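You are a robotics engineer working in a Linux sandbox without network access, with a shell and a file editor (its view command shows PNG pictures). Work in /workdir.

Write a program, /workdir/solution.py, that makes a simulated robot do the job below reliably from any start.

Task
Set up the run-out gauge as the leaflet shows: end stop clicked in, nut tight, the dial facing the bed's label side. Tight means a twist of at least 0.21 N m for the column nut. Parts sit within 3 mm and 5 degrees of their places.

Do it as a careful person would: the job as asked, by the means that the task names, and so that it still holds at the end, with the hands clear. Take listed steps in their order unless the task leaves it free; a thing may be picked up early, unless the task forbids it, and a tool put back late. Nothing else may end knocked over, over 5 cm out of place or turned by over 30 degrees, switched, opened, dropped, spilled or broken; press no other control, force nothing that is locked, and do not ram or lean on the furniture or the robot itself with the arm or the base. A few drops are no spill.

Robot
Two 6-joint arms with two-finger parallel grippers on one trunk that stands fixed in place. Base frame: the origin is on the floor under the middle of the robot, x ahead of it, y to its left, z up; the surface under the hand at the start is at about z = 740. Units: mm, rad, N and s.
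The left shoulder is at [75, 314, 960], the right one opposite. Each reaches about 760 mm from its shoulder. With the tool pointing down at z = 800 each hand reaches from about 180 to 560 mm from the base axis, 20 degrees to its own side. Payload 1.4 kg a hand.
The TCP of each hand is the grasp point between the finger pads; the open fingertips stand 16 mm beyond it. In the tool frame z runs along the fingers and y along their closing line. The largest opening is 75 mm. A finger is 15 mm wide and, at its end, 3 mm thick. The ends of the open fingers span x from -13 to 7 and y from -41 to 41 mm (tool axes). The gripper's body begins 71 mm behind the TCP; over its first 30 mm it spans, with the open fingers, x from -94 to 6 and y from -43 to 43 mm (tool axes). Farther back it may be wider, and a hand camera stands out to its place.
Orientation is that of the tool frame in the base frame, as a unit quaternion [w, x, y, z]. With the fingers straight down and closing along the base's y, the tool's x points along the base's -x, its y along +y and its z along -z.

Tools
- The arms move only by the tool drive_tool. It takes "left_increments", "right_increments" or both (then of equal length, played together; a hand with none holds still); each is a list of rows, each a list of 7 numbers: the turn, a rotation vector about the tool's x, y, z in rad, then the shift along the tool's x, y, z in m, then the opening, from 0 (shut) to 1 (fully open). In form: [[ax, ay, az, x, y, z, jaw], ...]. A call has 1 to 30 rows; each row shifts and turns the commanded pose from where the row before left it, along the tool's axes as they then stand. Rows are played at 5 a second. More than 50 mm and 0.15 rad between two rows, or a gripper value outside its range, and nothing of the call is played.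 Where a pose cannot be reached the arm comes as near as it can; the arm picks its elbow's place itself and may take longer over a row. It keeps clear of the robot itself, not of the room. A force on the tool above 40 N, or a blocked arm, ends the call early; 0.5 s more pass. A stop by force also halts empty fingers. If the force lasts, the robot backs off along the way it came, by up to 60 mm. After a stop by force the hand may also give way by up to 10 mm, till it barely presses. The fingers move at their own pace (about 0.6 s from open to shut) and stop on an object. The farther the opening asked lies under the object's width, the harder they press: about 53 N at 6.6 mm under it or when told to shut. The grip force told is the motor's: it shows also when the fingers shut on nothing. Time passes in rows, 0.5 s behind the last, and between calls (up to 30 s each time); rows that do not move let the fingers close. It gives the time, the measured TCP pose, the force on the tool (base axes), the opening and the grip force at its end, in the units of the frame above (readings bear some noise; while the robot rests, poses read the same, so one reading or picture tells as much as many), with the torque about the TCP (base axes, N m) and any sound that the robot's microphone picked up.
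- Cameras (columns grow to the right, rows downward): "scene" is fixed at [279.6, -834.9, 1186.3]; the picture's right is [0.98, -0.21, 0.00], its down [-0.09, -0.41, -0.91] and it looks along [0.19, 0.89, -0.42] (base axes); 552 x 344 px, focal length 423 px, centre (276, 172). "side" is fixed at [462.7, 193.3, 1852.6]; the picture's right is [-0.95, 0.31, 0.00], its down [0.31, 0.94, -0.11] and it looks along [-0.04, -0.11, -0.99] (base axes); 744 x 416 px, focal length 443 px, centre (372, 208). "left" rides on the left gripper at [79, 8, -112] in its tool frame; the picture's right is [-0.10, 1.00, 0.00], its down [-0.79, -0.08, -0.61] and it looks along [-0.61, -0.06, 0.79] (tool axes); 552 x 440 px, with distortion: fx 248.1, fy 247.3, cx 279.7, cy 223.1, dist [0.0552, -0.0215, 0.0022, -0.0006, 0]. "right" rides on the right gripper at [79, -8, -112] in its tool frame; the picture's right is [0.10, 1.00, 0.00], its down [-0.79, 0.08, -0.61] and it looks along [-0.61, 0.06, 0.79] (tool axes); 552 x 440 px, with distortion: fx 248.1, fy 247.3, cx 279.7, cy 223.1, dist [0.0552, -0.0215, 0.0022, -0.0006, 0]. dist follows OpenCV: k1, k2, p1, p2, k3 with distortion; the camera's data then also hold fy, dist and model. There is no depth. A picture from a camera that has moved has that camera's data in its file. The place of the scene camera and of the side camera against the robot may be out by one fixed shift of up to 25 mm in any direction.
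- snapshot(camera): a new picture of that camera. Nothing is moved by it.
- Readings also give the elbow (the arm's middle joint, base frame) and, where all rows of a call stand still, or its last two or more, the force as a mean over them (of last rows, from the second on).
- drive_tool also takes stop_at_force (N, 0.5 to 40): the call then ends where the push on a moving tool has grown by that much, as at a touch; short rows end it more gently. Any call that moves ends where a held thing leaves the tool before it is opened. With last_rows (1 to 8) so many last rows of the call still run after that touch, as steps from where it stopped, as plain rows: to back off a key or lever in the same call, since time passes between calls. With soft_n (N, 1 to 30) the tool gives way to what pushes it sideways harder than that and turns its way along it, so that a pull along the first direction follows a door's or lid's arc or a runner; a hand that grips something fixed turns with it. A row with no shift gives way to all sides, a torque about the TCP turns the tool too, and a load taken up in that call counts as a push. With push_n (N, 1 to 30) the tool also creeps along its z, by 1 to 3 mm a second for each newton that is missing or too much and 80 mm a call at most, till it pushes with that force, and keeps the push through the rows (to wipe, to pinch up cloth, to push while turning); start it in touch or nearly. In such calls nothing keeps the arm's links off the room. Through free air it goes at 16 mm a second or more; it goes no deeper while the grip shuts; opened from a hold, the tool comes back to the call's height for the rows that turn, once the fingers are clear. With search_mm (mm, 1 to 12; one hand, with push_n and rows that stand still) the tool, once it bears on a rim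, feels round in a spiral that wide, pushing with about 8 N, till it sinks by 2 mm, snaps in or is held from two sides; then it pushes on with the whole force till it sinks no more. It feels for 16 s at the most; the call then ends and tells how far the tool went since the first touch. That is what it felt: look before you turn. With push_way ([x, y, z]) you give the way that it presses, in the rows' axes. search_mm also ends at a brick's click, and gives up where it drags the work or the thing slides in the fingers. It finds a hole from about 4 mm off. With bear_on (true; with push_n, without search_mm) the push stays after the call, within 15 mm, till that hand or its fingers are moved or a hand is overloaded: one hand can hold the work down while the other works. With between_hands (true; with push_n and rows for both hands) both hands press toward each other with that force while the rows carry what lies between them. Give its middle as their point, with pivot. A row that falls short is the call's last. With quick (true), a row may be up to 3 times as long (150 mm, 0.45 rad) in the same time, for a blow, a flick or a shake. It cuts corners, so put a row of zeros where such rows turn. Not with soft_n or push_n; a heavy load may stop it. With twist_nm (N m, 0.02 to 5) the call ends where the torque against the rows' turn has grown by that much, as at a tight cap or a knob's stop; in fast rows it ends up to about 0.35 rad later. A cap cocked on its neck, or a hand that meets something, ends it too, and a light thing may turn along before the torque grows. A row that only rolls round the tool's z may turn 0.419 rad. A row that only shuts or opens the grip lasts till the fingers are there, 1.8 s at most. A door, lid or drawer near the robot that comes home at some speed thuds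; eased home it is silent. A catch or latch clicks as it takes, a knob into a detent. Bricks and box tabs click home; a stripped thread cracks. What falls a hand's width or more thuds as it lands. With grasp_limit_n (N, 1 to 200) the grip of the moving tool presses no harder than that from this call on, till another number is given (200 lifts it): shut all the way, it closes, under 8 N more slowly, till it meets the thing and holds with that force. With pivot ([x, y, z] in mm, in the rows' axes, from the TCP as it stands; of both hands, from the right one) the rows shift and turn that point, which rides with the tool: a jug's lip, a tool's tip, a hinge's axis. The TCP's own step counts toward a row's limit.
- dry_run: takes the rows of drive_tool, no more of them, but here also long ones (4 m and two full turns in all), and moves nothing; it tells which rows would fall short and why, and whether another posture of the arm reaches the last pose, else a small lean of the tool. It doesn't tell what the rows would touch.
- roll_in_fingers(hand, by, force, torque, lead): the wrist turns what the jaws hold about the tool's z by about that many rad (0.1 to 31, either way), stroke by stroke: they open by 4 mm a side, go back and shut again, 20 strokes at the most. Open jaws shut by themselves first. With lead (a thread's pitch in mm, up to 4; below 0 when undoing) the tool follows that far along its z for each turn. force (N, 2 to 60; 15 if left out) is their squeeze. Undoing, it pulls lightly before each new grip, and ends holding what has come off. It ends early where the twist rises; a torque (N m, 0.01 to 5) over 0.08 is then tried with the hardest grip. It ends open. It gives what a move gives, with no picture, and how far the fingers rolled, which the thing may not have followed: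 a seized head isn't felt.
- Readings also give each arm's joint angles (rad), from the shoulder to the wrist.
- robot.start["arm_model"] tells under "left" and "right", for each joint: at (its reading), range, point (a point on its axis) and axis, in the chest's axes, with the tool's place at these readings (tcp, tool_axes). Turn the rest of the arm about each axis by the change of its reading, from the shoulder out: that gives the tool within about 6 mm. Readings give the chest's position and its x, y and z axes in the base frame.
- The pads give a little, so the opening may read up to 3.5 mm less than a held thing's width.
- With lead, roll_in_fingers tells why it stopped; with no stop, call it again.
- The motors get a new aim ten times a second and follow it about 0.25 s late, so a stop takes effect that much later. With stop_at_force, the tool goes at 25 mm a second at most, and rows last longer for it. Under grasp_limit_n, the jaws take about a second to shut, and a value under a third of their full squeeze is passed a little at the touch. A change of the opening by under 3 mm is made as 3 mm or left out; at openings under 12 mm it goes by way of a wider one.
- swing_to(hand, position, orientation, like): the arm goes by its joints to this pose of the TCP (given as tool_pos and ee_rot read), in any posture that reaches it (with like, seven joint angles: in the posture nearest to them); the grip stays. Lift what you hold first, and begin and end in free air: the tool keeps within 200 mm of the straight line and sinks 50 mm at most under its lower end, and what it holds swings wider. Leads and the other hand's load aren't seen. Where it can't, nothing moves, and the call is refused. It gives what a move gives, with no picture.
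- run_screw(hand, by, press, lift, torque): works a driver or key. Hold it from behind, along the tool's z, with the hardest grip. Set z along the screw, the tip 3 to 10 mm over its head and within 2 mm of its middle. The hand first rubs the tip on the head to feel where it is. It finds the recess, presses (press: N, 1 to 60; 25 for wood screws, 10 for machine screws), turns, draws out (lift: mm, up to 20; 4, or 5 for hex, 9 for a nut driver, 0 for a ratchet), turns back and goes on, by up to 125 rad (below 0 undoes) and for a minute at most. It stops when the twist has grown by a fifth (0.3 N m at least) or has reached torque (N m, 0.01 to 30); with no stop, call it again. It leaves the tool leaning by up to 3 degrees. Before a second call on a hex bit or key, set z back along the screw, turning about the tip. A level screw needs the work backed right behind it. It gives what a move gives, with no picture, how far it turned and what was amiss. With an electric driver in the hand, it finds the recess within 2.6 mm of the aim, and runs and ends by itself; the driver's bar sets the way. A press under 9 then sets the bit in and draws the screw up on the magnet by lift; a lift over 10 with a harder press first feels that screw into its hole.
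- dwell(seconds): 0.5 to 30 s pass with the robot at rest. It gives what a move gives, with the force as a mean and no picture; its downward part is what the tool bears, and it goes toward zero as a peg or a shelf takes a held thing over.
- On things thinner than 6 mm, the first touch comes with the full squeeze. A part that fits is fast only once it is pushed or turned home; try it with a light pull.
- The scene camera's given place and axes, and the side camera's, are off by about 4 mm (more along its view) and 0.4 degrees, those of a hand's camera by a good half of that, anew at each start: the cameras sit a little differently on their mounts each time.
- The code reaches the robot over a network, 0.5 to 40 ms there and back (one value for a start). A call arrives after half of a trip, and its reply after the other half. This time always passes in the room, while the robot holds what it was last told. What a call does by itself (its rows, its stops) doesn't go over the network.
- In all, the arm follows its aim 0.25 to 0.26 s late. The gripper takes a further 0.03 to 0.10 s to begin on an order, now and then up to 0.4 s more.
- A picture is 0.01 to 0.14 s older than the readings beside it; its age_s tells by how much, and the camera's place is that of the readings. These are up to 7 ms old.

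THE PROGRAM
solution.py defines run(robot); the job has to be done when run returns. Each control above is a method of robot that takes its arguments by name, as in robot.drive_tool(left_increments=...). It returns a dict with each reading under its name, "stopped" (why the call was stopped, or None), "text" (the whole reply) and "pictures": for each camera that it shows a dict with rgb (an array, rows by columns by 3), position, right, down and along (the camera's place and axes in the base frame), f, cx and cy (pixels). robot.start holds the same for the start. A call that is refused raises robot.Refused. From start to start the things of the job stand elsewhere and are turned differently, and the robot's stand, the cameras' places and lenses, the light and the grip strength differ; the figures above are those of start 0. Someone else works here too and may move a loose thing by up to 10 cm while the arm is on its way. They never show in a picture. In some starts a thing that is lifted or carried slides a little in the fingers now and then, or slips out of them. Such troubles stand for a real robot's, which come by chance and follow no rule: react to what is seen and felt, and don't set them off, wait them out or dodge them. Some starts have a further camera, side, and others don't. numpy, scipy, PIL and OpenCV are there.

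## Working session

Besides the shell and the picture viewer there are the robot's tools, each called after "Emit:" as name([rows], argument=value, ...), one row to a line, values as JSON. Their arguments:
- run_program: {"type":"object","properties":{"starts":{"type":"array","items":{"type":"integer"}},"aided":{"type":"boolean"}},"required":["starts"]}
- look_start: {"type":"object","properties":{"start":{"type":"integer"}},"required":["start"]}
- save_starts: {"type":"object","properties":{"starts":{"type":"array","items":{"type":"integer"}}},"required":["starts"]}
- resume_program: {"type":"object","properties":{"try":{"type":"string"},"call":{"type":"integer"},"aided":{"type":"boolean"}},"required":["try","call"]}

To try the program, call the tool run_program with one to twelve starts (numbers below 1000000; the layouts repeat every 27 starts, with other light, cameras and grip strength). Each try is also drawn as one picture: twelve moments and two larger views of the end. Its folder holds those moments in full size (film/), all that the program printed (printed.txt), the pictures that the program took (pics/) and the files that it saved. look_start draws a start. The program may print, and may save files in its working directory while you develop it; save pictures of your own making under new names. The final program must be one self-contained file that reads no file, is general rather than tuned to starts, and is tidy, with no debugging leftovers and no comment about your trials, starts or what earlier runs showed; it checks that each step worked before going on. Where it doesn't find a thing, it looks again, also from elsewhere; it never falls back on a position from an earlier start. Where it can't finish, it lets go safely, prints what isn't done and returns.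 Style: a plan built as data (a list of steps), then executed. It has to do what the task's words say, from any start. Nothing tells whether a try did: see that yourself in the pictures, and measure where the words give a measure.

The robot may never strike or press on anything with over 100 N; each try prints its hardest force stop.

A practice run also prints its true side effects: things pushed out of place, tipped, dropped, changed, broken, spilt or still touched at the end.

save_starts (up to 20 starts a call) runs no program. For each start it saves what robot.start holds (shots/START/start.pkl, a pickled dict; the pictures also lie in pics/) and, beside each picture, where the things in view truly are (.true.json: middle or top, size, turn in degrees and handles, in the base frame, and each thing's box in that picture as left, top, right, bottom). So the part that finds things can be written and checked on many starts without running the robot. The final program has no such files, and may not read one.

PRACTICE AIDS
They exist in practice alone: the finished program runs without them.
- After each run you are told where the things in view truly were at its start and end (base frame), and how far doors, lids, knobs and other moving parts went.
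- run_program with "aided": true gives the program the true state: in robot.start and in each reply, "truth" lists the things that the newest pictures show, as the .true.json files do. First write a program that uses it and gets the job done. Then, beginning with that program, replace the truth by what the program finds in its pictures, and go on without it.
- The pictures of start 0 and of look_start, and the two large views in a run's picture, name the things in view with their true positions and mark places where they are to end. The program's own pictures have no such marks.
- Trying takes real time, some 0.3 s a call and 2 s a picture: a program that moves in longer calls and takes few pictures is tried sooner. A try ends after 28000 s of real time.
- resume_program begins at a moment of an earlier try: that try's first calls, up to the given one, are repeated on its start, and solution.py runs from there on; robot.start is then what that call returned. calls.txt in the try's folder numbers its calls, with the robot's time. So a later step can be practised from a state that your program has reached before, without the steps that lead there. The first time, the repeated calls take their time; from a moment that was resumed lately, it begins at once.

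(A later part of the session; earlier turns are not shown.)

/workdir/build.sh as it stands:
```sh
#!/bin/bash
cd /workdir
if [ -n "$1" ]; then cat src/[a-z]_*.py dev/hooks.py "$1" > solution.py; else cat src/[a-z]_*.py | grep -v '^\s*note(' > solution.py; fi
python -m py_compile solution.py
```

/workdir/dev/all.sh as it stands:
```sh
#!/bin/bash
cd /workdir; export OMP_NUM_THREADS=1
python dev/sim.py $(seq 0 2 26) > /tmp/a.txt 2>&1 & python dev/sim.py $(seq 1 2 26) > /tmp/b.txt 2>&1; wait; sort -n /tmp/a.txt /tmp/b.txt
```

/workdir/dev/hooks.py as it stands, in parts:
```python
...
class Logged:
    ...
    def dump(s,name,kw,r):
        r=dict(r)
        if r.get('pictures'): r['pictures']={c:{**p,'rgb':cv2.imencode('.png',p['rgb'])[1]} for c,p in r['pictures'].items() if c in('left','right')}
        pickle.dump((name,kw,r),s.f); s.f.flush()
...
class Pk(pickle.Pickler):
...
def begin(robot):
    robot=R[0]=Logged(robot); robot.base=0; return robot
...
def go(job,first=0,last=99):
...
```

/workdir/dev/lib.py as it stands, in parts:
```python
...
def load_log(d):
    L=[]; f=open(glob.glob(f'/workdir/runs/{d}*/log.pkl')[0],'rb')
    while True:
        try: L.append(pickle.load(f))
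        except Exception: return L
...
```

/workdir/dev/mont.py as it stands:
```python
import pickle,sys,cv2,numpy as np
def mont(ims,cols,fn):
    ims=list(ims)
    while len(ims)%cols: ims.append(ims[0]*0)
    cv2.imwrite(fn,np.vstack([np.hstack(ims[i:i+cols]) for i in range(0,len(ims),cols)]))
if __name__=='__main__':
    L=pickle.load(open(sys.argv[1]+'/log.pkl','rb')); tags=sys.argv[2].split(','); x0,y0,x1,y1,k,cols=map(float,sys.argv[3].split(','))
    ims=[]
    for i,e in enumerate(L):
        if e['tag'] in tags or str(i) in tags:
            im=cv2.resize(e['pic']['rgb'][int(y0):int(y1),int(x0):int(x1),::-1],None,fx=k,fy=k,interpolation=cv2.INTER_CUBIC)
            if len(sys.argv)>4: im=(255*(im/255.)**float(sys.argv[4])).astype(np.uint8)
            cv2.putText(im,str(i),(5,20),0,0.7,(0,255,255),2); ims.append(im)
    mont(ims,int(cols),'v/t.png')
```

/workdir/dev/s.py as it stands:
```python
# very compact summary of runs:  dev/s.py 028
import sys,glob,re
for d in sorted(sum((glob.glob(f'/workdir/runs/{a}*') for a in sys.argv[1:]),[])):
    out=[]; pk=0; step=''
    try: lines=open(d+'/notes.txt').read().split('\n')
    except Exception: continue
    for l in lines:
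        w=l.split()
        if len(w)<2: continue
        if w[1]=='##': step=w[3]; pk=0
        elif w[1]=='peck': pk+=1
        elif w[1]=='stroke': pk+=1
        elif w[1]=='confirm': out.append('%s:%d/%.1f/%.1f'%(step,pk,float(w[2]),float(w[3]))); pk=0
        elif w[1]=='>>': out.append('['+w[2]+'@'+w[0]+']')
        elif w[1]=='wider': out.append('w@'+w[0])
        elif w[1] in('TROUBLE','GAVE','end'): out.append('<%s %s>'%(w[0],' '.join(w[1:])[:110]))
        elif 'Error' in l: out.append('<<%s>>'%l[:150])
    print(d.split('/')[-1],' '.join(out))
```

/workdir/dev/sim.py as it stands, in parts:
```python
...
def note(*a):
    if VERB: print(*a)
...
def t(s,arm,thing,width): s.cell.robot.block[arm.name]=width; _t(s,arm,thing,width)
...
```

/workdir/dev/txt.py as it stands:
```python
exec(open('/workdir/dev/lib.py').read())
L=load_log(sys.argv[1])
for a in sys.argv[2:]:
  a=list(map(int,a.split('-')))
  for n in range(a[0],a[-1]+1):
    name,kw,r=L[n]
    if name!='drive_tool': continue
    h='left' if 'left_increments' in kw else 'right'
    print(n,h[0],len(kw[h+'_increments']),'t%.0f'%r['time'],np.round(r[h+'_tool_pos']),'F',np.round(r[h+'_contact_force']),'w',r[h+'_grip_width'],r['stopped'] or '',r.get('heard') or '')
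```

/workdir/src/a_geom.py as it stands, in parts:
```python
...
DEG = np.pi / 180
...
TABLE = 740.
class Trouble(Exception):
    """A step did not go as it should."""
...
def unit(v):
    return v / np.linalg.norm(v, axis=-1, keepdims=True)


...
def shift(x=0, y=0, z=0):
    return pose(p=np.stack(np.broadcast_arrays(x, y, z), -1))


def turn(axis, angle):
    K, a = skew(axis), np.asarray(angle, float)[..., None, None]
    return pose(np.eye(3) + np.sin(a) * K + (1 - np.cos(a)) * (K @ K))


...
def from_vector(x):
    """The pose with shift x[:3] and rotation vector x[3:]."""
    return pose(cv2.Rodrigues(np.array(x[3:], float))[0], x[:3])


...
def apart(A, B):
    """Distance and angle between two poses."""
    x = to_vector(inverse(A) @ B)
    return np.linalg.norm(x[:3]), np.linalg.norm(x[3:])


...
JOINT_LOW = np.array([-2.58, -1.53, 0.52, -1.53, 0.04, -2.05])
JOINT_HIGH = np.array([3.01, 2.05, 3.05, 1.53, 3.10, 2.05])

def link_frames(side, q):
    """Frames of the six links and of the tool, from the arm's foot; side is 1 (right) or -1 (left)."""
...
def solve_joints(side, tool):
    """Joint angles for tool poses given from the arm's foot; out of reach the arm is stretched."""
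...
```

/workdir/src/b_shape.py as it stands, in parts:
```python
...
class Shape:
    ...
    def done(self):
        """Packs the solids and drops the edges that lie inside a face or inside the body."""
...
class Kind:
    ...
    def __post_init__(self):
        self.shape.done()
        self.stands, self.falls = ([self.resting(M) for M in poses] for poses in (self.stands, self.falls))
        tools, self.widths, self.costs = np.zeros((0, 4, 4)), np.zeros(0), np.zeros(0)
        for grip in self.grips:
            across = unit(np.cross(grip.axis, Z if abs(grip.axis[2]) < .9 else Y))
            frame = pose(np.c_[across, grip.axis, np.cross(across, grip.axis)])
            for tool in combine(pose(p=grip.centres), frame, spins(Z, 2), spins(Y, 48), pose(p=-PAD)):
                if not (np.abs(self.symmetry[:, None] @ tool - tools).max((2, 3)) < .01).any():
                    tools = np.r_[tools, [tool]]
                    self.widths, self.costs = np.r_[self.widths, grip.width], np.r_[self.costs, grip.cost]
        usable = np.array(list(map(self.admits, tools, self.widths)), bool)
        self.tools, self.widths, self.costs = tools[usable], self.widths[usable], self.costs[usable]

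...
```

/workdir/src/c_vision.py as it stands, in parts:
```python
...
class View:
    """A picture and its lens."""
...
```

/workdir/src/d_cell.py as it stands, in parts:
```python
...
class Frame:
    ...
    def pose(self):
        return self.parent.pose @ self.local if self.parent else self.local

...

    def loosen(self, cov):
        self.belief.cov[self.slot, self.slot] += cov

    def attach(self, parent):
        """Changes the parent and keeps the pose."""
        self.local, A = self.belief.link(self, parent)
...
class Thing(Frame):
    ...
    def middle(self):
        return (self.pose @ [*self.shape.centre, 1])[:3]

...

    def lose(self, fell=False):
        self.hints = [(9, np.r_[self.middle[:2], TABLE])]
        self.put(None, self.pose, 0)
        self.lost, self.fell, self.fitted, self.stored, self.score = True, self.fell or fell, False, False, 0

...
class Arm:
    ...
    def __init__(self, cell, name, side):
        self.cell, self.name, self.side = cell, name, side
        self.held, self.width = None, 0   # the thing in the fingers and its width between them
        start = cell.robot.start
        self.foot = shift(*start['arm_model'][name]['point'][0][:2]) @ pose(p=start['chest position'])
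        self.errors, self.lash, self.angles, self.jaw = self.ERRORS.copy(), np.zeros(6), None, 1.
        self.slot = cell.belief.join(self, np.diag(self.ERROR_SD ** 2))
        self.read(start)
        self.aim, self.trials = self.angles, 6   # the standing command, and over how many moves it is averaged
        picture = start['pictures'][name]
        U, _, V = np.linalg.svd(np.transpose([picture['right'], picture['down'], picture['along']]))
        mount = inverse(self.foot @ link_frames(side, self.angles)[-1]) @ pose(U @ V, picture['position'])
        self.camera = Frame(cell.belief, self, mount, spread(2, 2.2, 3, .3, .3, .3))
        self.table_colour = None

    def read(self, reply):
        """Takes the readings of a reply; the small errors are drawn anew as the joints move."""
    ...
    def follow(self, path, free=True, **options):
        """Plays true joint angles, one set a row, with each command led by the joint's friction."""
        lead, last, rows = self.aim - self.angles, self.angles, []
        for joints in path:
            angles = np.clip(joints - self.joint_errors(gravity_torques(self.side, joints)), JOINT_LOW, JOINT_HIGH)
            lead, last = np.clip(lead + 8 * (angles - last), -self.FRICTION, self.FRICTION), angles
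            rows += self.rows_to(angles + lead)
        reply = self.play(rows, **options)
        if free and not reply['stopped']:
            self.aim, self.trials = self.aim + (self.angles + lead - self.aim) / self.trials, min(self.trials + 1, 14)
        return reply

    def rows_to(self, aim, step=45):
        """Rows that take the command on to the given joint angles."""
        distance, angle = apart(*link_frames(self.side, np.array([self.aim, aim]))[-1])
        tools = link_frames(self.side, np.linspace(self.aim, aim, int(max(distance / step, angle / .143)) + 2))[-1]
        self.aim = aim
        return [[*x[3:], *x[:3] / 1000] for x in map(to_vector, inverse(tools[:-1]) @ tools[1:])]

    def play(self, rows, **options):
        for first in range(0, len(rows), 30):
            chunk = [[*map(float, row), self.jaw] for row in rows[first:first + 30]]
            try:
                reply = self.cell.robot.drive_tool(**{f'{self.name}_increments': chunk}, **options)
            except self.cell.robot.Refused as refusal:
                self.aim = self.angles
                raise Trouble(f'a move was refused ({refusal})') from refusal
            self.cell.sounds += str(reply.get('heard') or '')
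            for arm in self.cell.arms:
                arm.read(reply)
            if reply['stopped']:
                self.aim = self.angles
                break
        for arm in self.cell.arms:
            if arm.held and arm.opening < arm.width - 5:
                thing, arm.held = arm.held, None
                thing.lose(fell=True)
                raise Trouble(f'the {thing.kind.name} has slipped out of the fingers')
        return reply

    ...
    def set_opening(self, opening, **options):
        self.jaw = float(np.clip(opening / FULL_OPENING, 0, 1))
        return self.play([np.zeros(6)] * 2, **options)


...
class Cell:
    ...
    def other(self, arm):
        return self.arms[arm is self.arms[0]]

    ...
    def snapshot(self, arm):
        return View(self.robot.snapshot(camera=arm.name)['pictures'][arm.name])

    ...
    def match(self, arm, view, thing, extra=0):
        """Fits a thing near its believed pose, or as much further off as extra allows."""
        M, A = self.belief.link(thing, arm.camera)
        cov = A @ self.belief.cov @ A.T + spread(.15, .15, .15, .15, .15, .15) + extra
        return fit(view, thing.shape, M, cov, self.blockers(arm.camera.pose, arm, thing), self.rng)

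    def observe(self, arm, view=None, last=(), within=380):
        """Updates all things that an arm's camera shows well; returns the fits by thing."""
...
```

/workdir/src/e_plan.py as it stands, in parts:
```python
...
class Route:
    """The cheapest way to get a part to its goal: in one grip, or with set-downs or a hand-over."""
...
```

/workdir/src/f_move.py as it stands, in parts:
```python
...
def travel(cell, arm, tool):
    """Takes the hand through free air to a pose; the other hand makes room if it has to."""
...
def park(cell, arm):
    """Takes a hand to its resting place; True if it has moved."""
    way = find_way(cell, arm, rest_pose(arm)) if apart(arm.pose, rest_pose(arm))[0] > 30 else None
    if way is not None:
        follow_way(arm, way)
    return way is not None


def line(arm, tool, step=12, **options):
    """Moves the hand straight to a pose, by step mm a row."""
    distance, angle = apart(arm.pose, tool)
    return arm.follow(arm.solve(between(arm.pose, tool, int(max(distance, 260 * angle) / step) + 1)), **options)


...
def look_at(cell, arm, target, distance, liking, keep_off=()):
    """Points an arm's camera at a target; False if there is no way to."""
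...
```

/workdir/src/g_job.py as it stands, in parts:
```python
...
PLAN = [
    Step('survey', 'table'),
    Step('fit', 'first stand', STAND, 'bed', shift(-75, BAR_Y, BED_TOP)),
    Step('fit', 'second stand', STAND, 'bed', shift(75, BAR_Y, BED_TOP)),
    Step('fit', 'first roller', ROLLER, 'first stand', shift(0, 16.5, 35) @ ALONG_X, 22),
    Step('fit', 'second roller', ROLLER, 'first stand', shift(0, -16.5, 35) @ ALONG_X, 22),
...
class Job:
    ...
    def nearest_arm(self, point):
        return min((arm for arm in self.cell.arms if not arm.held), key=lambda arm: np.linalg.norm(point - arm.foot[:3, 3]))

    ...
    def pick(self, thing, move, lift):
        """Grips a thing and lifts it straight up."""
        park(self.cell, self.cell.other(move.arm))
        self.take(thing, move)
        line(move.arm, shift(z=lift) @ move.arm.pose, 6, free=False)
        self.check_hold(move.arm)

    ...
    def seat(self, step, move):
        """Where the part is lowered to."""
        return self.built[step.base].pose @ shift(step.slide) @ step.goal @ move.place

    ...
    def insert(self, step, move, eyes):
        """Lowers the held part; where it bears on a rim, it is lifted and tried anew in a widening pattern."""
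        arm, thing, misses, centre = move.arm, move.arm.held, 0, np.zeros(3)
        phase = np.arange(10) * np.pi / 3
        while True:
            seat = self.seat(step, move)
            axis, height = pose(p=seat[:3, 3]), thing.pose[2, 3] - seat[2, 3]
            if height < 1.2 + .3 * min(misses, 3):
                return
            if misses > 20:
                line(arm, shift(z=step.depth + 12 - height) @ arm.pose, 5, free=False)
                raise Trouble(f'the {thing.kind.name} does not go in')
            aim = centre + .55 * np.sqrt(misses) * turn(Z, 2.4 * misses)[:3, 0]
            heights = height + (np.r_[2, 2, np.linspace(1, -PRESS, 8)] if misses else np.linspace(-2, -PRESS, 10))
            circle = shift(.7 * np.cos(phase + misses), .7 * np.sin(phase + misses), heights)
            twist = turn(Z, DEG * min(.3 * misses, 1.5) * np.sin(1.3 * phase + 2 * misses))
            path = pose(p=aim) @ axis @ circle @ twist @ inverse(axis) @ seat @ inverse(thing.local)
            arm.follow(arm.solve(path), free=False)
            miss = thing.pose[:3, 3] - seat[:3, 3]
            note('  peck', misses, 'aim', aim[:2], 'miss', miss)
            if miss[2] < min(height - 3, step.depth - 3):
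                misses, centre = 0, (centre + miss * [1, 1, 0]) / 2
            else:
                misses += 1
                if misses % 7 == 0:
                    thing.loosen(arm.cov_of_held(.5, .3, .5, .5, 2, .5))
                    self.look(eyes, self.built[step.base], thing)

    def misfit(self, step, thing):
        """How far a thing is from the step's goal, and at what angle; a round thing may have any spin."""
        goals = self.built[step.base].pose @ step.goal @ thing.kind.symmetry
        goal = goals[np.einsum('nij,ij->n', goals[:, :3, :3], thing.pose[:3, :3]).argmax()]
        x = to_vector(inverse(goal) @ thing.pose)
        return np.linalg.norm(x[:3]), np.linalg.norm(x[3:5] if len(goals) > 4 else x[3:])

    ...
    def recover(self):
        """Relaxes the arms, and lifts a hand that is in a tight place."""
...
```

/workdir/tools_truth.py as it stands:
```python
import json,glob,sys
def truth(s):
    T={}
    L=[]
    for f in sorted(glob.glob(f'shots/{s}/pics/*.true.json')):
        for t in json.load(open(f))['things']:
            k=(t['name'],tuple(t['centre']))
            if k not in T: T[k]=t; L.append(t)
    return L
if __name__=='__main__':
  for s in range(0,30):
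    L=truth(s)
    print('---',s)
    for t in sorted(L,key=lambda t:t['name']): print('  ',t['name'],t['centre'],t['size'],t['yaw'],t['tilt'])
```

View /workdir/v/t.png

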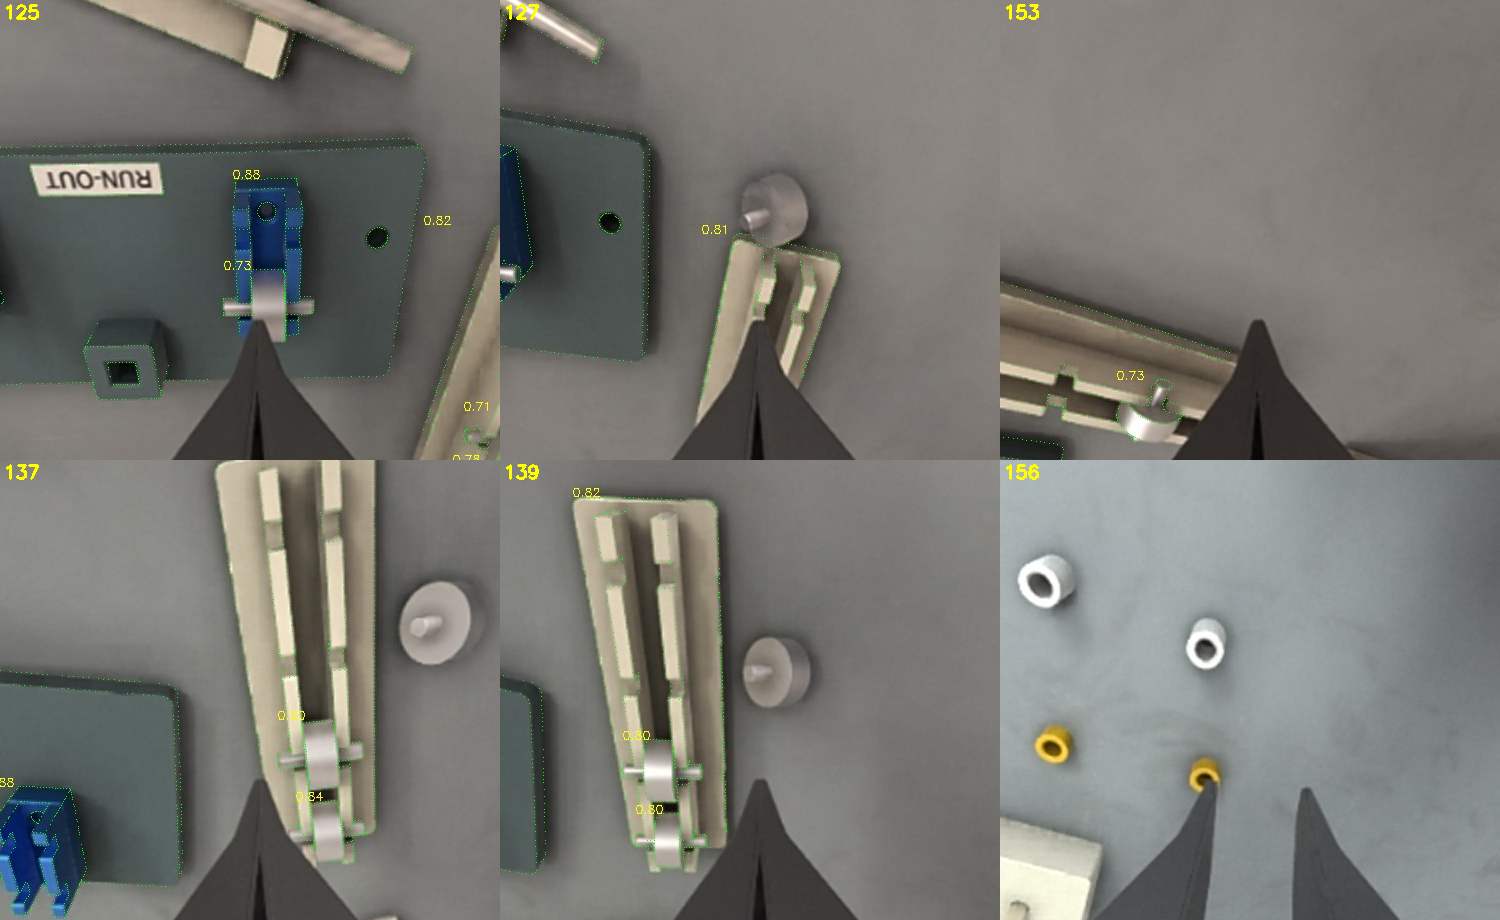

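```bash
cd /workdir && python - <<'E'
p='src/a_geom.py'; s=open(p).read()
s=s.replace("[3.01, 2.05, 3.05, 1.53","[3.01, 2.05, 2.86, 1.53")
open(p,'w').write(s)
p='src/b_shape.py'; s=open(p).read()
s=s.replace("        self.shape.done()\n","        self.shape.done()\n        self.round = len(self.symmetry) > 4\n")
open(p,'w').write(s)
p='src/d_cell.py'; s=open(p).read()
s=s.replace('''    def lose(self, fell=False):''','''    def loosen(self, cov):
        matters = np.r_[np.ones(5), not self.kind.round]   # nothing tells a round thing's spin
        super().loosen(cov * np.outer(matters, matters))

    def lose(self, fell=False):''')
s=s.replace('''        if free and not reply['stopped']:
            self.aim, self.trials = self.aim + (self.angles + lead - self.aim) / self.trials, min(self.trials + 1, 14)
        return reply
''','''        if free and not reply['stopped']:
            distance, angle = apart(*link_frames(self.side, np.array([last, self.angles]))[-1])
            miss = max(distance, 130 * angle)
            note('miss', self.name, distance, angle / DEG) if miss > 4 else 0
            self.trials = 1 if miss > 7 else min(self.trials + 1, 14)
            self.aim = self.aim + (self.angles + lead - self.aim) / self.trials
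            if miss > 15:
                raise Trouble(f'the {self.name} hand has not got to where it was sent')
        return reply
''')
s=s.replace('''            if reply['stopped']:
                self.aim = self.angles
                break''','''            if reply['stopped'] or 'out of reach' in reply['text']:
                self.aim, self.trials = self.angles, 3
                break''')
s=s.replace("self.aim, self.trials = self.angles, 6 ","self.aim, self.trials = self.angles, 5 ")
open(p,'w').write(s)
p='src/g_job.py'; s=open(p).read()
s=s.replace("x[3:5] if len(goals) > 4 else x[3:]","x[3:5] if thing.kind.round else x[3:]")
s=s.replace('''            if height < 1.2 + .3 * min(misses, 3):
                return
            if misses > 20:
''','''            astray = np.linalg.norm(thing.pose[:2, 3] - seat[:2, 3]) > 9
            if height < 1.2 + .3 * min(misses, 3) and not astray:
                return
            if misses > 20 or astray:
''')
s=s.replace("line(arm, shift(z=step.depth + 12 - height) @ arm.pose, 5, free=False)","line(arm, shift(z=max(step.depth + 12 - height, 0)) @ arm.pose, 5, free=False)")
open(p,'w').write(s)
E
cat > dev/r10.py <<'E'
# data on dropped parts
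@guarded
def run(robot):
    job=Job(begin(robot)); cell=job.cell; n=int(os.getcwd().split('start')[-1]); k=(1,3,3,7)[n%4]; rng=np.random.default_rng(n)
    go(job,0,k); seen=[]
    for i,step in list(enumerate(PLAN))[k:]:
        if step.action!='fit': continue
        try:
            th=[t for t in cell.things if t.kind is step.kind and not t.fitted and t.known][0]
            m=Route(cell,th,job.built['bed'].pose@shift(z=60),step.depth).pick()
            if m.what!='pick' or np.isinf(m.cost): continue
            job.pick(th,m,step.depth+15 if th.parent else 25); arm=m.arm
            to=(job.built['bed'].pose@shift(rng.choice([-75,0,75]),0,max(110,th.middle[2]-TABLE+30)))[:3,3]
            for f in (rng.uniform(.15,1),.5,.2,0):
                try: travel(cell,arm,pose(p=f*(to-th.middle)+15*Z)@arm.pose); break
                except Trouble: pass
            arm.held=None; th.lose(True); hint=th.hints[0][1]
            arm.jaw=1; arm.play([np.r_[rng.normal(0,.03,3),rng.normal(0,.004,3)]]*3); cell.floor=65
            cell.robot.snapshot(camera='scene'); name={'roller':'steel roller','column':'square column','dial':'small dial indicator','end stop':'brass end stop'}.get(th.kind.name,th.kind.name)
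            def true():
                c=[t for t in cell.robot.truth if t['name']==name and all(np.linalg.norm(np.subtract(t['centre'],p))>16 for p in seen+[u.middle for u in cell.things if u.known and u.kind is th.kind])]
                return c[0] if c else None
            T=true()
            for v in range(4):
                a=rng.uniform(0,6.28); want=unit(np.array([.6*np.cos(a),.6*np.sin(a),-1])) if v==1 else turn(Z,2.1)[:3,:3]@want if v else None
                target=hint if not v or not T else np.array(T['centre'])+rng.normal(0,8,3)
                eye=job.nearest_arm(target); park(cell,cell.other(eye)); eye.set_opening(75)
                if not look_at(cell,eye,target,220 if v else 280,(lambda s:-8*s@want) if v else from_above): continue
                pic=cell.robot.snapshot(camera=eye.name)['pictures'][eye.name]; view=View(pic); cell.observe(eye,view,within=520); T=true() or T
                Pk(open(f'drop_{i}_{v}.pkl','wb')).dump((job,eye,th,pic,T,hint))
            note('drop',i,th.kind.name,'hint',hint,T and (T['centre'],T['tilt']))
            if T: seen.append(np.array(T['centre']))
        except Trouble as e:
            note('TROUBLE',step,e); job.recover()
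            for a in cell.arms:
                if a.held: t=a.held; a.held=None; t.lose(True); a.set_opening(75)
E
./build.sh dev/r10.py; dev/all.sh | grep -v ' ok ' | cut -c1-200
```

```text
(no output)
```

Emit:
run_program(starts=[56,57,58,59,61], aided=true)

```text
start 56: the program ran to its end; ended at 106 s after 90 calls; force stops 0; side effects: none; picture: runs/029_start56/film.png
truly, at the start (base frame, mm): gauge bed middle [507.0, -101.0, 763.0], turned -91.0 degrees; roller stand middle [591.0, 257.0, 760.0], turned 142.0 degrees; roller stand middle [434.0, 323.0, 760.0], turned -45.0 degrees; steel roller middle [526.0, 157.0, 775.0], turned -117.0 degrees; steel roller middle [567.0, 136.0, 775.0], turned -117.0 degrees; steel roller middle [607.0, 115.0, 775.0], turned -117.0 degrees; steel roller middle [648.0, 93.0, 775.0], turned -117.0 degrees; square column middle [531.0, -400.0, 808.0], turned -90.0 degrees; test bar middle [371.0, 34.0, 764.0], turned -83.0 degrees; dial arm middle [416.0, -372.0, 747.0], turned -140.0 degrees; small dial indicator middle [626.0, -157.0, 749.0], turned -171.0 degrees; brass end stop middle [531.0, -338.0, 805.0], turned -90.0 degrees; column nut middle [383.0, -207.0, 747.0], turned 2.0 degrees; nylon bar rest middle [371.0, 34.0, 753.0], turned -83.0 degrees; nylon gauge holder middle [531.0, -400.0, 761.0], turned -90.0 degrees
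truly, at the end (base frame, mm): gauge bed middle [507.0, -101.0, 763.0], turned -91.0 degrees; roller stand middle [571.0, 194.0, 767.0], turned 122.0 degrees; roller stand middle [434.0, 323.0, 760.0], turned -45.0 degrees; steel roller middle [526.0, 157.0, 775.0], turned -117.0 degrees; steel roller middle [567.0, 136.0, 775.0], turned -117.0 degrees; steel roller middle [607.0, 115.0, 775.0], turned -117.0 degrees; steel roller middle [648.0, 93.0, 775.0], turned -117.0 degrees; square column middle [541.0, -262.0, 749.0], turned -81.0 degrees; test bar middle [371.0, 34.0, 764.0], turned -83.0 degrees; dial arm middle [416.0, -372.0, 747.0], turned -140.0 degrees; small dial indicator middle [626.0, -157.0, 749.0], turned -171.0 degrees; brass end stop middle [481.0, -282.0, 748.0], turned 96.0 degrees; column nut middle [383.0, -207.0, 747.0], turned 2.0 degrees; nylon gauge holder middle [531.0, -400.0, 761.0], turned -90.0 degrees; short spacer middle [501.0, -604.0, 746.0], turned -91.0 degrees; roll of marking tape middle [827.0, -356.0, 749.0], turned -91.0 degrees
DONE

start 57: the program ran to its end; ended at 173 s after 145 calls; force stops 0; side effects: none; picture: runs/029_start57/film.png
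truly, at the start (base frame, mm): gauge bed middle [443.0, 79.0, 763.0], turned -81.0 degrees; roller stand middle [481.0, 448.0, 760.0], turned -8.0 degrees; roller stand middle [293.0, 236.0, 760.0], turned -113.0 degrees; steel roller middle [412.0, 282.0, 775.0], turned -81.0 degrees; steel roller middle [458.0, 290.0, 775.0], turned -81.0 degrees; steel roller middle [503.0, 297.0, 775.0], turned -81.0 degrees; steel roller middle [548.0, 305.0, 775.0], turned -81.0 degrees; square column middle [546.0, -205.0, 808.0], turned -70.0 degrees; test bar middle [306.0, 61.0, 764.0], turned -85.0 degrees; dial arm middle [354.0, -113.0, 747.0], turned -175.0 degrees; small dial indicator middle [416.0, -209.0, 749.0], turned -116.0 degrees; brass end stop middle [525.0, -146.0, 805.0], turned -70.0 degrees; column nut middle [300.0, -125.0, 747.0], turned 82.0 degrees; nylon bar rest middle [306.0, 61.0, 753.0], turned -85.0 degrees; nylon roller holder middle [480.0, 293.0, 760.0], turned -81.0 degrees; long spacer middle [407.0, -509.0, 751.0], turned -85.0 degrees
truly, at the end (base frame, mm): gauge bed middle [443.0, 79.0, 763.0], turned -81.0 degrees; roller stand middle [433.0, 2.0, 778.0], turned -81.0 degrees; roller stand middle [410.0, 150.0, 778.0], turned -81.0 degrees; steel roller middle [416.0, 239.0, 756.0], turned -90.0 degrees; steel roller middle [457.0, 291.0, 775.0], turned -82.0 degrees; steel roller middle [503.0, 298.0, 775.0], turned -82.0 degrees; steel roller middle [548.0, 305.0, 775.0], turned -82.0 degrees; square column middle [403.0, -39.0, 767.0], turned -79.0 degrees; test bar middle [306.0, 61.0, 764.0], turned -85.0 degrees; dial arm middle [354.0, -113.0, 747.0], turned -175.0 degrees; small dial indicator middle [416.0, -209.0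, 749.0], turned -116.0 degrees; brass end stop middle [491.0, -55.0, 765.0], turned 9.0 degrees; column nut middle [300.0, -125.0, 747.0], turned 82.0 degrees; nylon gauge holder middle [544.0, -205.0, 761.0], turned -70.0 degrees; nylon bar rest middle [306.0, 61.0, 753.0], turned -85.0 degrees; leaflet middle [765.0, 157.0, 873.0], turned -82.0 degrees
DONE

start 58: the program ran to its end; ended at 203 s after 150 calls; force stops 0; side effects: none; picture: runs/029_start58/film.png
truly, at the start (base frame, mm): gauge bed middle [553.0, 86.0, 763.0], turned -72.0 degrees; roller stand middle [365.0, 334.0, 760.0], turned -77.0 degrees; roller stand middle [379.0, 433.0, 760.0], turned 5.0 degrees; steel roller middle [495.0, 329.0, 775.0], turned -57.0 degrees; steel roller middle [534.0, 355.0, 775.0], turned -57.0 degrees; steel roller middle [572.0, 380.0, 775.0], turned -57.0 degrees; steel roller middle [611.0, 405.0, 775.0], turned -57.0 degrees; square column middle [696.0, -190.0, 808.0], turned -73.0 degrees; test bar middle [383.0, 175.0, 764.0], turned -88.0 degrees; dial arm middle [413.0, -101.0, 747.0], turned -58.0 degrees; small dial indicator middle [631.0, -327.0, 749.0], turned -89.0 degrees; brass end stop middle [678.0, -131.0, 805.0], turned -73.0 degrees; column nut middle [442.0, -199.0, 747.0], turned -163.0 degrees; long spacer middle [521.0, -473.0, 751.0], turned -84.0 degrees; long spacer middle [529.0, -543.0, 751.0], turned -84.0 degrees; short spacer middle [589.0, -446.0, 746.0], turned -84.0 degrees
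truly, at the end (base frame, mm): gauge bed middle [553.0, 86.0, 763.0], turned -72.0 degrees; roller stand middle [509.0, 151.0, 778.0], turned -73.0 degrees; roller stand middle [556.0, 9.0, 778.0], turned -72.0 degrees; steel roller middle [415.0, 88.0, 756.0], turned -77.0 degrees; steel roller middle [534.0, 355.0, 775.0], turned -57.0 degrees; steel roller middle [572.0, 380.0, 775.0], turned -57.0 degrees; steel roller middle [611.0, 405.0, 775.0], turned -57.0 degrees; square column middle [599.0, -79.0, 758.0], turned -72.0 degrees; test bar middle [383.0, 175.0, 764.0], turned -88.0 degrees; dial arm middle [413.0, -101.0, 747.0], turned -58.0 degrees; small dial indicator middle [631.0, -327.0, 749.0], turned -89.0 degrees; brass end stop middle [531.0, 120.0, 766.0], turned -35.0 degrees; column nut middle [442.0, -199.0, 747.0], turned -163.0 degrees; nylon bar rest middle [383.0, 175.0, 753.0], turned -88.0 degrees; long spacer middle [521.0, -473.0, 751.0], turned -84.0 degrees; long spacer middle [529.0, -543.0, 751.0], turned -84.0 degrees
DONE

start 59: the program ran to its end; ended at 517 s after 339 calls; force stops 0; side effects: none; picture: runs/029_start59/film.png
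truly, at the start (base frame, mm): gauge bed middle [531.0, 152.0, 763.0], turned 79.0 degrees; roller stand middle [313.0, 351.0, 760.0], turned -97.0 degrees; roller stand middle [450.0, 513.0, 760.0], turned 19.0 degrees; steel roller middle [423.0, 396.0, 775.0], turned -85.0 degrees; steel roller middle [469.0, 400.0, 775.0], turned -85.0 degrees; steel roller middle [514.0, 403.0, 775.0], turned -85.0 degrees; steel roller middle [560.0, 407.0, 775.0], turned -85.0 degrees; square column middle [487.0, -151.0, 808.0], turned -113.0 degrees; test bar middle [350.0, 162.0, 764.0], turned -74.0 degrees; dial arm middle [624.0, -321.0, 747.0], turned -148.0 degrees; small dial indicator middle [344.0, -226.0, 749.0], turned -70.0 degrees; brass end stop middle [511.0, -94.0, 805.0], turned -113.0 degrees; column nut middle [350.0, 1.0, 747.0], turned 90.0 degrees; nylon bar rest middle [350.0, 162.0, 753.0], turned -74.0 degrees; nylon roller holder middle [491.0, 402.0, 760.0], turned -85.0 degrees; nylon gauge holder middle [487.0, -151.0, 761.0], turned -113.0 degrees
truly, at the end (base frame, mm): gauge bed middle [531.0, 152.0, 763.0], turned 79.0 degrees; roller stand middle [539.0, 74.0, 778.0], turned -101.0 degrees; roller stand middle [567.0, 221.0, 778.0], turned -101.0 degrees; steel roller middle [523.0, 78.0, 793.0], turned -101.0 degrees; steel roller middle [555.0, 71.0, 793.0], turned -101.0 degrees; steel roller middle [551.0, 225.0, 793.0], turned -101.0 degrees; steel roller middle [584.0, 218.0, 793.0], turned -101.0 degrees; square column middle [487.0, -26.0, 755.0], turned 145.0 degrees; test bar middle [350.0, 162.0, 764.0], turned -74.0 degrees; dial arm middle [624.0, -321.0, 747.0], turned -148.0 degrees; small dial indicator middle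 [344.0, -226.0, 749.0], turned -70.0 degrees; brass end stop middle [536.0, 180.0, 793.0], turned -113.0 degrees; column nut middle [350.0, 1.0, 747.0], turned 90.0 degrees; nylon gauge holder middle [487.0, -151.0, 761.0], turned -113.0 degrees; nylon bar rest middle [350.0, 162.0, 753.0], turned -74.0 degrees; roll of marking tape middle [780.0, -122.0, 749.0], turned -85.0 degrees
fit the first stand: the roller stand is not where it was; trying again
fit the fourth roller: the roller does not go in; trying again
fit the fourth roller: the roller does not go in; trying again
DONE

start 61: the program ran to its end; ended at 182 s after 139 calls; force stops 1, the hardest at 40 N; side effects: none; picture: runs/029_start61/film.png
truly, at the start (base frame, mm): gauge bed middle [504.0, -32.0, 763.0], turned -100.0 degrees; roller stand middle [422.0, 200.0, 760.0], turned 173.0 degrees; roller stand middle [418.0, 276.0, 760.0], turned -54.0 degrees; steel roller middle [523.0, 242.0, 775.0], turned -59.0 degrees; steel roller middle [563.0, 265.0, 775.0], turned -59.0 degrees; steel roller middle [602.0, 289.0, 775.0], turned -59.0 degrees; steel roller middle [642.0, 312.0, 775.0], turned -59.0 degrees; square column middle [620.0, -281.0, 808.0], turned -73.0 degrees; test bar middle [352.0, -23.0, 764.0], turned -98.0 degrees; dial arm middle [430.0, -248.0, 747.0], turned -92.0 degrees; small dial indicator middle [448.0, -350.0, 749.0], turned 152.0 degrees; brass end stop middle [603.0, -222.0, 805.0], turned -73.0 degrees; column nut middle [314.0, -294.0, 747.0], turned 163.0 degrees; nylon bar rest middle [352.0, -23.0, 753.0], turned -98.0 degrees; nylon gauge holder middle [620.0, -281.0, 761.0], turned -73.0 degrees; long spacer middle [376.0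, -536.0, 751.0], turned -97.0 degrees
truly, at the end (base frame, mm): gauge bed middle [478.0, 89.0, 763.0], turned -83.0 degrees; roller stand middle [465.0, 11.0, 778.0], turned -83.0 degrees; roller stand middle [447.0, 160.0, 778.0], turned -83.0 degrees; steel roller middle [551.0, 217.0, 756.0], turned -31.0 degrees; steel roller middle [557.0, 287.0, 775.0], turned -71.0 degrees; steel roller middle [600.0, 303.0, 775.0], turned -71.0 degrees; steel roller middle [643.0, 318.0, 775.0], turned -71.0 degrees; square column middle [456.0, -133.0, 749.0], turned -142.0 degrees; test bar middle [352.0, -23.0, 764.0], turned -98.0 degrees; dial arm middle [430.0, -248.0, 747.0], turned -92.0 degrees; small dial indicator middle [448.0, -350.0, 749.0], turned 152.0 degrees; brass end stop middle [603.0, -216.0, 805.0], turned -76.0 degrees; column nut middle [314.0, -294.0, 747.0], turned 163.0 degrees; nylon bar rest middle [352.0, -23.0, 753.0], turned -98.0 degrees; nylon gauge holder middle [620.0, -276.0, 761.0], turned -74.0 degrees; leaflet middle [772.0, 28.0, 873.0], turned -94.0 degrees
DONE
```

```bash
cd /workdir && python dev/s.py 029; grep -h 'drop\| miss [lr]' runs/029*/notes.txt | cut -c1-100; python dev/txt.py 029_start61 1-139 | grep stopped | cut -c1-250
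```

```text
029_start56 <20 end real 29s> <43 TROUBLE fit the first stand the left hand has not got to where it was sent> <66 TROUBLE fit the end stop the right hand has not got to where it was sent> <88 TROUBLE fit the column the right hand has not got to where it was sent>
029_start57 1:1/0.2/0.3 2:1/0.6/0.6 <76 end real 135s> <94 TROUBLE fit the first roller the left hand has not got to where it was sent> <119 TROUBLE fit the end stop the right hand has not got to where it was sent> <143 TROUBLE fit the column the right hand has not got to where it was sent>
029_start58 1:2/0.6/0.8 2:1/0.7/0.3 <81 end real 153s> w@95 <103 TROUBLE fit the first roller the left hand has not got to where it was sent> <126 TROUBLE fit the end stop the right hand has not got to where it was sent> <148 TROUBLE fit the column the right hand has not got to where it was sent>
029_start59 <24 TROUBLE fit the first stand the roller stand is not where it was> [search@26] 1:1/0.5/0.4 2:2/0.6/0.3 3:8/0.6/0.3 4:5/0.4/0.6 5:4/0.5/0.3 <229 TROUBLE fit the fourth roller the roller does not go in> <258 TROUBLE fit the fourth roller the roller does not go in> 6:38/0.6/0.2 <283 end real 668s> <308 TROUBLE fit the end stop the left hand has not got to where it was sent>
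029_start61 1:2/0.9/1.1 w@70 2:2/1.4/0.8 <80 end real 151s> <101 TROUBLE fit the first roller the left hand has not got to where it was sent> <105 TROUBLE fit the end stop the left arm was stopped on its way: stopped in row 7 (left hand): the force on the t>
   6 miss left 4.41 0.27
  34 miss left 4.04 0.45
  39 miss left 6.67 1.11
  43 miss left 39.87 10.16
  62 miss right 5.30 0.76
  66 miss right 26.39 4.16
  74 miss right 4.82 0.85
  77 miss right 5.35 0.86
  78 miss right 4.34 0.73
  84 miss right 7.54 1.61
  88 miss right 17.74 7.13
  23 miss left 4.08 0.69
  63 miss left 6.01 0.59
  68 miss left 5.05 0.83
  94 miss left 12.36 10.26
 110 miss right 4.08 0.65
 115 miss right 4.38 0.77
 119 miss right 17.63 6.47
 126 miss right 4.19 0.57
 139 miss right 10.29 1.51
 143 miss right 31.29 8.18
   4 miss left 4.49 0.17
  40 miss left 4.68 0.58
  68 miss left 4.74 0.50
  73 miss left 5.03 0.91
  84 miss left 4.97 0.28
  96 miss left 23.66 4.99
  97 miss left 44.37 8.07
  98 miss left 48.88 9.00
  99 miss left 12.60 0.44
 103 miss left 64.82 14.85
 106 miss left 12.24 1.91
 122 miss right 26.71 4.06
 126 miss right 50.87 6.14
 132 miss right 5.74 0.81
 133 miss right 4.50 0.27
 144 miss right 19.74 2.83
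 145 miss right 6.89 0.54
 148 miss right 58.97 5.71
  41 miss left 4.02 0.76
  46 miss left 5.57 0.26
  67 miss left 5.17 0.59
 107 miss left 4.14 0.64
 125 miss left 4.03 0.14
 160 miss left 4.80 0.71
 165 miss left 4.74 0.80
 174 miss left 4.04 0.51
 210 miss left 7.98 1.22
 267 miss left 4.46 0.84
 281 miss left 5.25 0.90
 288 miss left 4.57 1.03
 299 miss left 4.98 0.51
 308 miss left 22.46 10.94
 324 miss right 5.83 0.34
 339 drop 9 column hint [441.0 -52.8 740.0] ([487.0, -26.0, 755.0], 81)
  35 miss left 4.51 0.47
  66 miss left 5.47 0.49
  68 miss right 4.32 0.34
  83 miss left 5.63 0.19
  94 miss left 41.85 8.02
  95 miss left 52.95 11.66
  96 miss left 53.21 10.90
  97 miss left 14.75 0.17
 101 miss left 88.73 22.39
 109 miss left 6.69 2.53
 113 miss right 5.64 0.59
 125 miss right 11.01 1.63
 139 drop 9 column hint [507.3 -92.3 740.0] ([456.0, -133.0, 749.0], 90)
105 l 20 t141 [416. 175. 822.] F [-2.  1. -1.] w 74.9 stopped in row 7 (left hand): the force on the tool passed its limit at 40 N (the readings are from after the stop); the commanded pose is now the measured one 
```

```bash
cd /workdir && python - <<'E'
exec(open('/workdir/dev/lib.py').read())
import re
L=load_log('029_start61'); side=-1; st=L[0][2]; h='left'; foot=shift(*st['arm_model'][h]['point'][0][:2])@pose(p=st['chest position'])
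def meas(r):
    T=link_frames(side,np.delete(r[h+'_joint angles'],2))[-1]; T[:3,3]=r[h+'_tool_pos']-foot[:3,3]; return T
prev=None
for n in range(88,110):
    name,kw,r=L[n]
    if name!='drive_tool' or 'left_increments' not in kw: continue
    if prev is not None:
        C=prev
        for row in np.array(kw['left_increments']): C=C@from_vector(np.r_[row[3:6]*1000,row[:3]])
        print(n,len(kw['left_increments']),'want',(foot@C)[:3,3].round(),'got',np.round(r['left_tool_pos']),solve_joints(side,meas(r)),np.round(r['left_contact_force']),r['left_grip_width'],[l[:170] for l in r['text'].split('\n') if not re.match(r'(left_|right_|chest|time|left joints al|stops so)',l)])
    prev=meas(r)
for n,(name,kw,r) in enumerate(L):
    if name=='snapshot' and n in(8,10,30,60,80,90,93,110,112,114):
        print(n,[(t['centre'],t['yaw']) for t in r.get('truth',[]) if t['name']=='gauge bed'])
E
```

```text
91 2 want [524. 236. 786.] got [524. 236. 786.] [0.12 0.88 1.33 0.74 1.68 0.67] [0. 0. 3.] 39.1 []
92 7 want [529. 237. 834.] got [524. 238. 820.] [0.12 0.84 1.26 0.86 1.68 0.67] [ 0. -0. -2.] 39.1 []
94 9 want [451.  43. 797.] got [491.  52. 824.] [0.51 1.25 0.46 1.44 1.78 1.08] [-3.  7.  6.] 39.1 []
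95 4 want [434.  42. 787.] got [480.  46. 820.] [0.56 1.19 0.61 1.38 1.86 1.16] [ 8.  6. 13.] 39.1 []
96 4 want [447.  53. 784.] got [480.  46. 820.] [0.56 1.19 0.61 1.38 1.86 1.16] [ 8.  7. 14.] 39.1 ['left hand out of reach, approached as far as the arm can: row 1 (row 1: joint 4 at its end (1 is at the shoulder); short by 6.0 mm and 0.035 rad)']
97 2 want [481.  48. 835.] got [479.  46. 820.] [0.56 1.18 0.62 1.38 1.85 1.17] [11.  5. 13.] 39.1 ['left hand out of reach, approached as far as the arm can: row 1 (row 1: joint 4 at its end (1 is at the shoulder); short by 9.0 mm and 0.0 rad)']
98 3 want [503.  38. 813.] got [457.  55. 812.] [0.57 1.2  0.62 1.46 1.85 1.15] [ 4. 10. 13.] 74.1 ['left hand out of reach, approached as far as the arm can: row 1 (row 1: joint 4 at its end (1 is at the shoulder); short by 6.0 mm and 0.035 rad)']
100 2 want [457.  55. 812.] got [457.  55. 812.] [0.57 1.2  0.62 1.46 1.85 1.15] [ 3.  9. 13.] 74.1 []
101 7 want [485.  50. 898.] got [447.  58. 816.] [0.51 1.08 0.85 1.36 1.68 1.26] [10. -4. -8.] 74.9 []
102 2 want [446.  58. 814.] got [446.  58. 815.] [0.51 1.08 0.85 1.36 1.68 1.26] [-1.  1. -7.] 74.9 []
103 5 want [448.  60. 849.] got [440.  55. 822.] [0.5  1.1  0.79 1.44 1.64 1.32] [  0.  -6. -19.] 74.9 []
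105 20 want [228. 380. 972.] got [416. 175. 822.] [0.23 0.77 1.42 1.12 1.57 1.09] [-2.  1. -1.] 74.9 ['stopped in row 7 (left hand): the force on the tool passed its limit at 40 N (the readings are from after the stop); the commanded pose is now the measured one']
106 2 want [416. 175. 822.] got [414. 170. 826.] [0.23 0.76 1.42 1.13 1.54 1.09] [ 0. -0. -1.] 74.9 []
107 6 want [415. 169. 863.] got [414. 169. 864.] [0.22 0.71 1.36 1.24 1.51 1.09] [-1.  0. -0.] 74.9 []
109 14 want [246. 396. 989.] got [245. 395. 990.] [-0.49 -0.34  2.05  1.16  1.44 -0.43] [0. 0. 1.] 74.9 []
80 [([504.0, -32.0, 763.0], -100.0)]
90 [([504.0, -32.0, 763.0], -100.0)]
93 [([504.0, -32.0, 763.0], -100.0)]
112 [([478.0, 89.0, 763.0], -83.0)]
```

```bash
cd /workdir && n(){ awk -v a=$2 -v b=$3 '$1>=a&&$1<=b' runs/$1/notes.txt | cut -c1-130| awk '/peck/{printf "%s%s,%s>%s,%s,%s ", $3,$5,$6,$8,$9,$10; next} {print}'; }; n 029_start59 190 283; n 028_start45 212 250
```

```text
 190    see r stand 0.73/0.73 d0.4 roller 0.82/0.74 d1.2
 190 confirm 0.48 0.26 [0.8 0.8] [-0.5 0.1 0.1 0.1 0.2 0.1]
 190 == state 6 call 190 real 391s
 190 ## step 6 fit the fourth roller
 190 pick roller left cost 1.91 tilt 14 w 40.00 at [571.4 395.7 775.2]
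 194    see l roller 0.82/0.94 d1.0
 196    see l roller 0.80/0.94 d1.3
 198    see l roller 0.86/0.93 d0.4
 201    see l roller 0.78/0.93 d1.2
 204    see l roller 0.56/0.86 d1.3
 204 held, off plan [-1.2 0.4 -0.0 0.7 -0.1 -0.1] opening 39.30
 204 carry fit 1.04
 206    see l roller 0.90/0.85 d1.8
 208    see l stand 0.74/0.77 d0.5 roller 0.89/0.86 d0.2
 209    see r stand 0.76/0.76 d0.4 roller 0.79/0.48 d1.0
 210 miss left 7.98 1.22
 211    see l stand 0.72/0.64 d0.7 roller 0.90/0.85 d1.5
 212    see r stand 0.76/0.64 d0.3 roller 0.93/0.37 d0.2
 212 hover [-19.9 -2.1 0.1 0.1 0.3 2.4]
0[0.0,0.0]>[5.2,-2.6,22.4] 1[-0.4,0.4]>[4.2,-1.2,21.5] 2[0.1,-0.8]>[6.3,-1.6,21.4] 3[0.6,0.8]>[6.8,-0.1,21.8] 4[-1.1,-0.2]>[3.0,0.5,21.9] 5[1.0,-0.7]>[6.3,0.2,21.9] 6[-0.4,1.3]>[4.1,-0.9,21.8]  220    see l stand 0.75/0.75 d0.8 roller 0.92/0.84 d0.5
 221    see r stand 0.73/0.71 d0.3 roller 0.82/0.45 d0.4
7[-0.7,-1.3]>[2.4,-2.8,21.4] 8[1.5,0.5]>[6.3,-2.3,18.8] 9[-1.5,0.6]>[3.6,-0.1,15.5] 0[1.8,-0.1]>[3.2,-1.2,11.4] 0[2.5,-0.6]>[6.5,-2.2,10.9] 1[2.1,-0.3]>[5.7,-2.2,9.9] 2[2.6,-1.4]>[10.7,-3.3,10.6]  229 TROUBLE fit the fourth roller the roller does not go in
 231 carry fit 0.97
 234    see l roller 0.91/0.84 d0.5
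 236    see l stand 0.79/0.80 d0.5 roller 0.89/0.85 d0.3
 237    see r stand 0.73/0.77 d2.2 roller 0.87/0.49 d2.0
 239    see l stand 0.77/0.77 d1.1 roller 0.92/0.84 d0.1
 240    see r stand 0.74/0.77 d0.8 roller 0.89/0.51 d0.7
 240 hover [-28.3 7.2 -0.4 -0.3 -0.1 0.9]
0[0.0,0.0]>[0.7,-0.5,23.4] 1[-0.4,0.4]>[2.3,-2.0,21.7] 2[0.1,-0.8]>[4.7,-3.2,22.2] 3[0.6,0.8]>[6.0,-1.5,20.0] 4[-1.1,-0.2]>[2.6,-0.3,15.7] 0[1.3,-0.1]>[1.7,-1.0,8.4] 0[1.5,-0.6]>[4.0,-1.6,9.8] 1[1.1,-0.2]>[5.8,-2.5,10.4] 2[1.6,-1.4]>[5.8,-3.1,10.4] 3[2.1,0.2]>[8.5,-2.1,10.7] 4[0.4,-0.8]>[3.6,-0.7,8.9] 5[2.5,-1.3]>[8.2,-1.1,11.0] 6[1.2,0.7]>[5.5,-1.9,10.1]  254    see l stand 0.72/0.66 d1.0 roller 0.84/0.86 d0.6
 255    see r stand 0.76/0.59 d0.6 roller 0.76/0.29 d0.8
7[0.8,-1.9]>[6.1,-1.9,9.7] 8[3.0,-0.1]>[9.5,-3.2,10.8]  258 TROUBLE fit the fourth roller the roller does not go in
 260 carry fit 0.98
 263    see l roller 0.89/0.86 d0.9
 265    see l stand 0.78/0.78 d0.3 roller 0.92/0.84 d0.3
 266    see r stand 0.74/0.77 d0.3 roller 0.87/0.50 d0.7
 267 miss left 4.46 0.84
 268    see l stand 0.76/0.77 d0.5 roller 0.84/0.83 d0.3
 269    see r stand 0.75/0.76 d0.8 roller 0.94/0.48 d0.9
 269 hover [-28.8 7.7 0.5 -0.2 -0.2 0.7]
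0[0.0,0.0]>[0.8,-0.6,23.2] 1[-0.4,0.4]>[2.1,-1.7,21.3] 2[0.1,-0.8]>[3.1,-2.5,21.6] 3[0.6,0.8]>[5.0,-2.0,22.4] 4[-1.1,-0.2]>[2.2,0.2,19.6] 5[1.0,-0.7]>[1.6,-0.4,12.6] 0[0.8,-0.2]>[3.5,-0.8,10.3] 1[0.4,0.2]>[0.6,-0.6,5.5] 0[0.7,-0.4]>[0.5,-1.0,0.5]  281 miss left 5.25 0.90
 282    see l stand 0.78/0.64 d0.3 roller 0.89/0.79 d1.6
 283    see r stand 0.74/0.62 d0.4 roller 0.88/0.59 d1.1
 283 confirm 0.63 0.17 [0.9 0.9] [-0.5 -0.4 -0.1 -0.1 -0.2 0.4]
 283 == state 7 call 283 real 668s
 283 end real 668s
 283 pick end stop left cost 2.29 tilt 30 w 15.00 at [511.5 -104.3 805.2]
4[-4.0,1.8]>[-2.5,3.8,18.8] 5[-1.9,1.3]>[-3.3,4.0,19.5] 6[-3.3,3.2]>[-4.1,3.9,19.4]  215 wider roller 0.60 0.85 0.75
 215    see l stand 0.82/0.62 d1.9 roller 0.85/0.85 d3.1
 216    see r stand 0.85/0.90 d0.3 roller 0.85/0.59 d1.7
7[-3.6,0.7]>[-5.0,0.3,21.3] 8[-1.5,2.5]>[-3.3,0.1,21.5] 9[-4.5,2.6]>[-4.0,1.9,21.4] 10[-2.2,0.4]>[0.7,1.4,22.0] 11[-2.4,3.7]>[-1.6,3.0,21.0] 12[-4.6,1.0]>[-3.2,1.3,22.2] 13[-1.0,1.5]>[-1.3,-0.0,21.0]  224    see l stand 0.80/0.62 d1.5 roller 0.86/0.85 d1.7
 225    see r stand 0.84/0.88 d0.3 roller 0.79/0.57 d0.9
14[-4.1,3.6]>[-4.9,2.5,21.2] 15[-3.2,-0.2]>[-2.6,0.4,22.9] 16[-1.3,3.4]>[-0.9,3.2,20.9] 17[-5.2,2.0]>[-3.1,4.0,21.9] 18[-1.3,0.3]>[-3.9,-1.9,13.4] 0[-3.4,0.0]>[-1.9,-0.5,3.1] 0[-2.7,-0.2]>[-1.1,-1.7,0.3]  236    see l stand 0.84/0.62 d1.1 roller 0.95/0.94 d1.5
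 237    see r stand 0.81/0.70 d0.1 roller 0.95/0.75 d1.1
 237 confirm 0.91 0.28 [1.0 0.9] [-0.5 -0.4 0.7 0.0 -0.3 0.4]
 237 == state 7 call 237 real 669s
 237 ## step 7 fit the end stop
 237 pick end stop right cost 2.01 tilt 31 w 15.00 at [570.0 -146.1 804.9]
 241    see r stop 0.98/0.86 d1.6
 243    see r stop 0.92/0.86 d1.6
 245    see r stop 0.87/0.86 d0.7
 247    see r stop 0.87/0.85 d0.3
 250    see r stop 0.95/0.77 d1.6
 250 held, off plan [-0.4 -0.9 -0.4 -1.0 0.5 -0.0] opening 14.10
 250 carry fit 1.05
```

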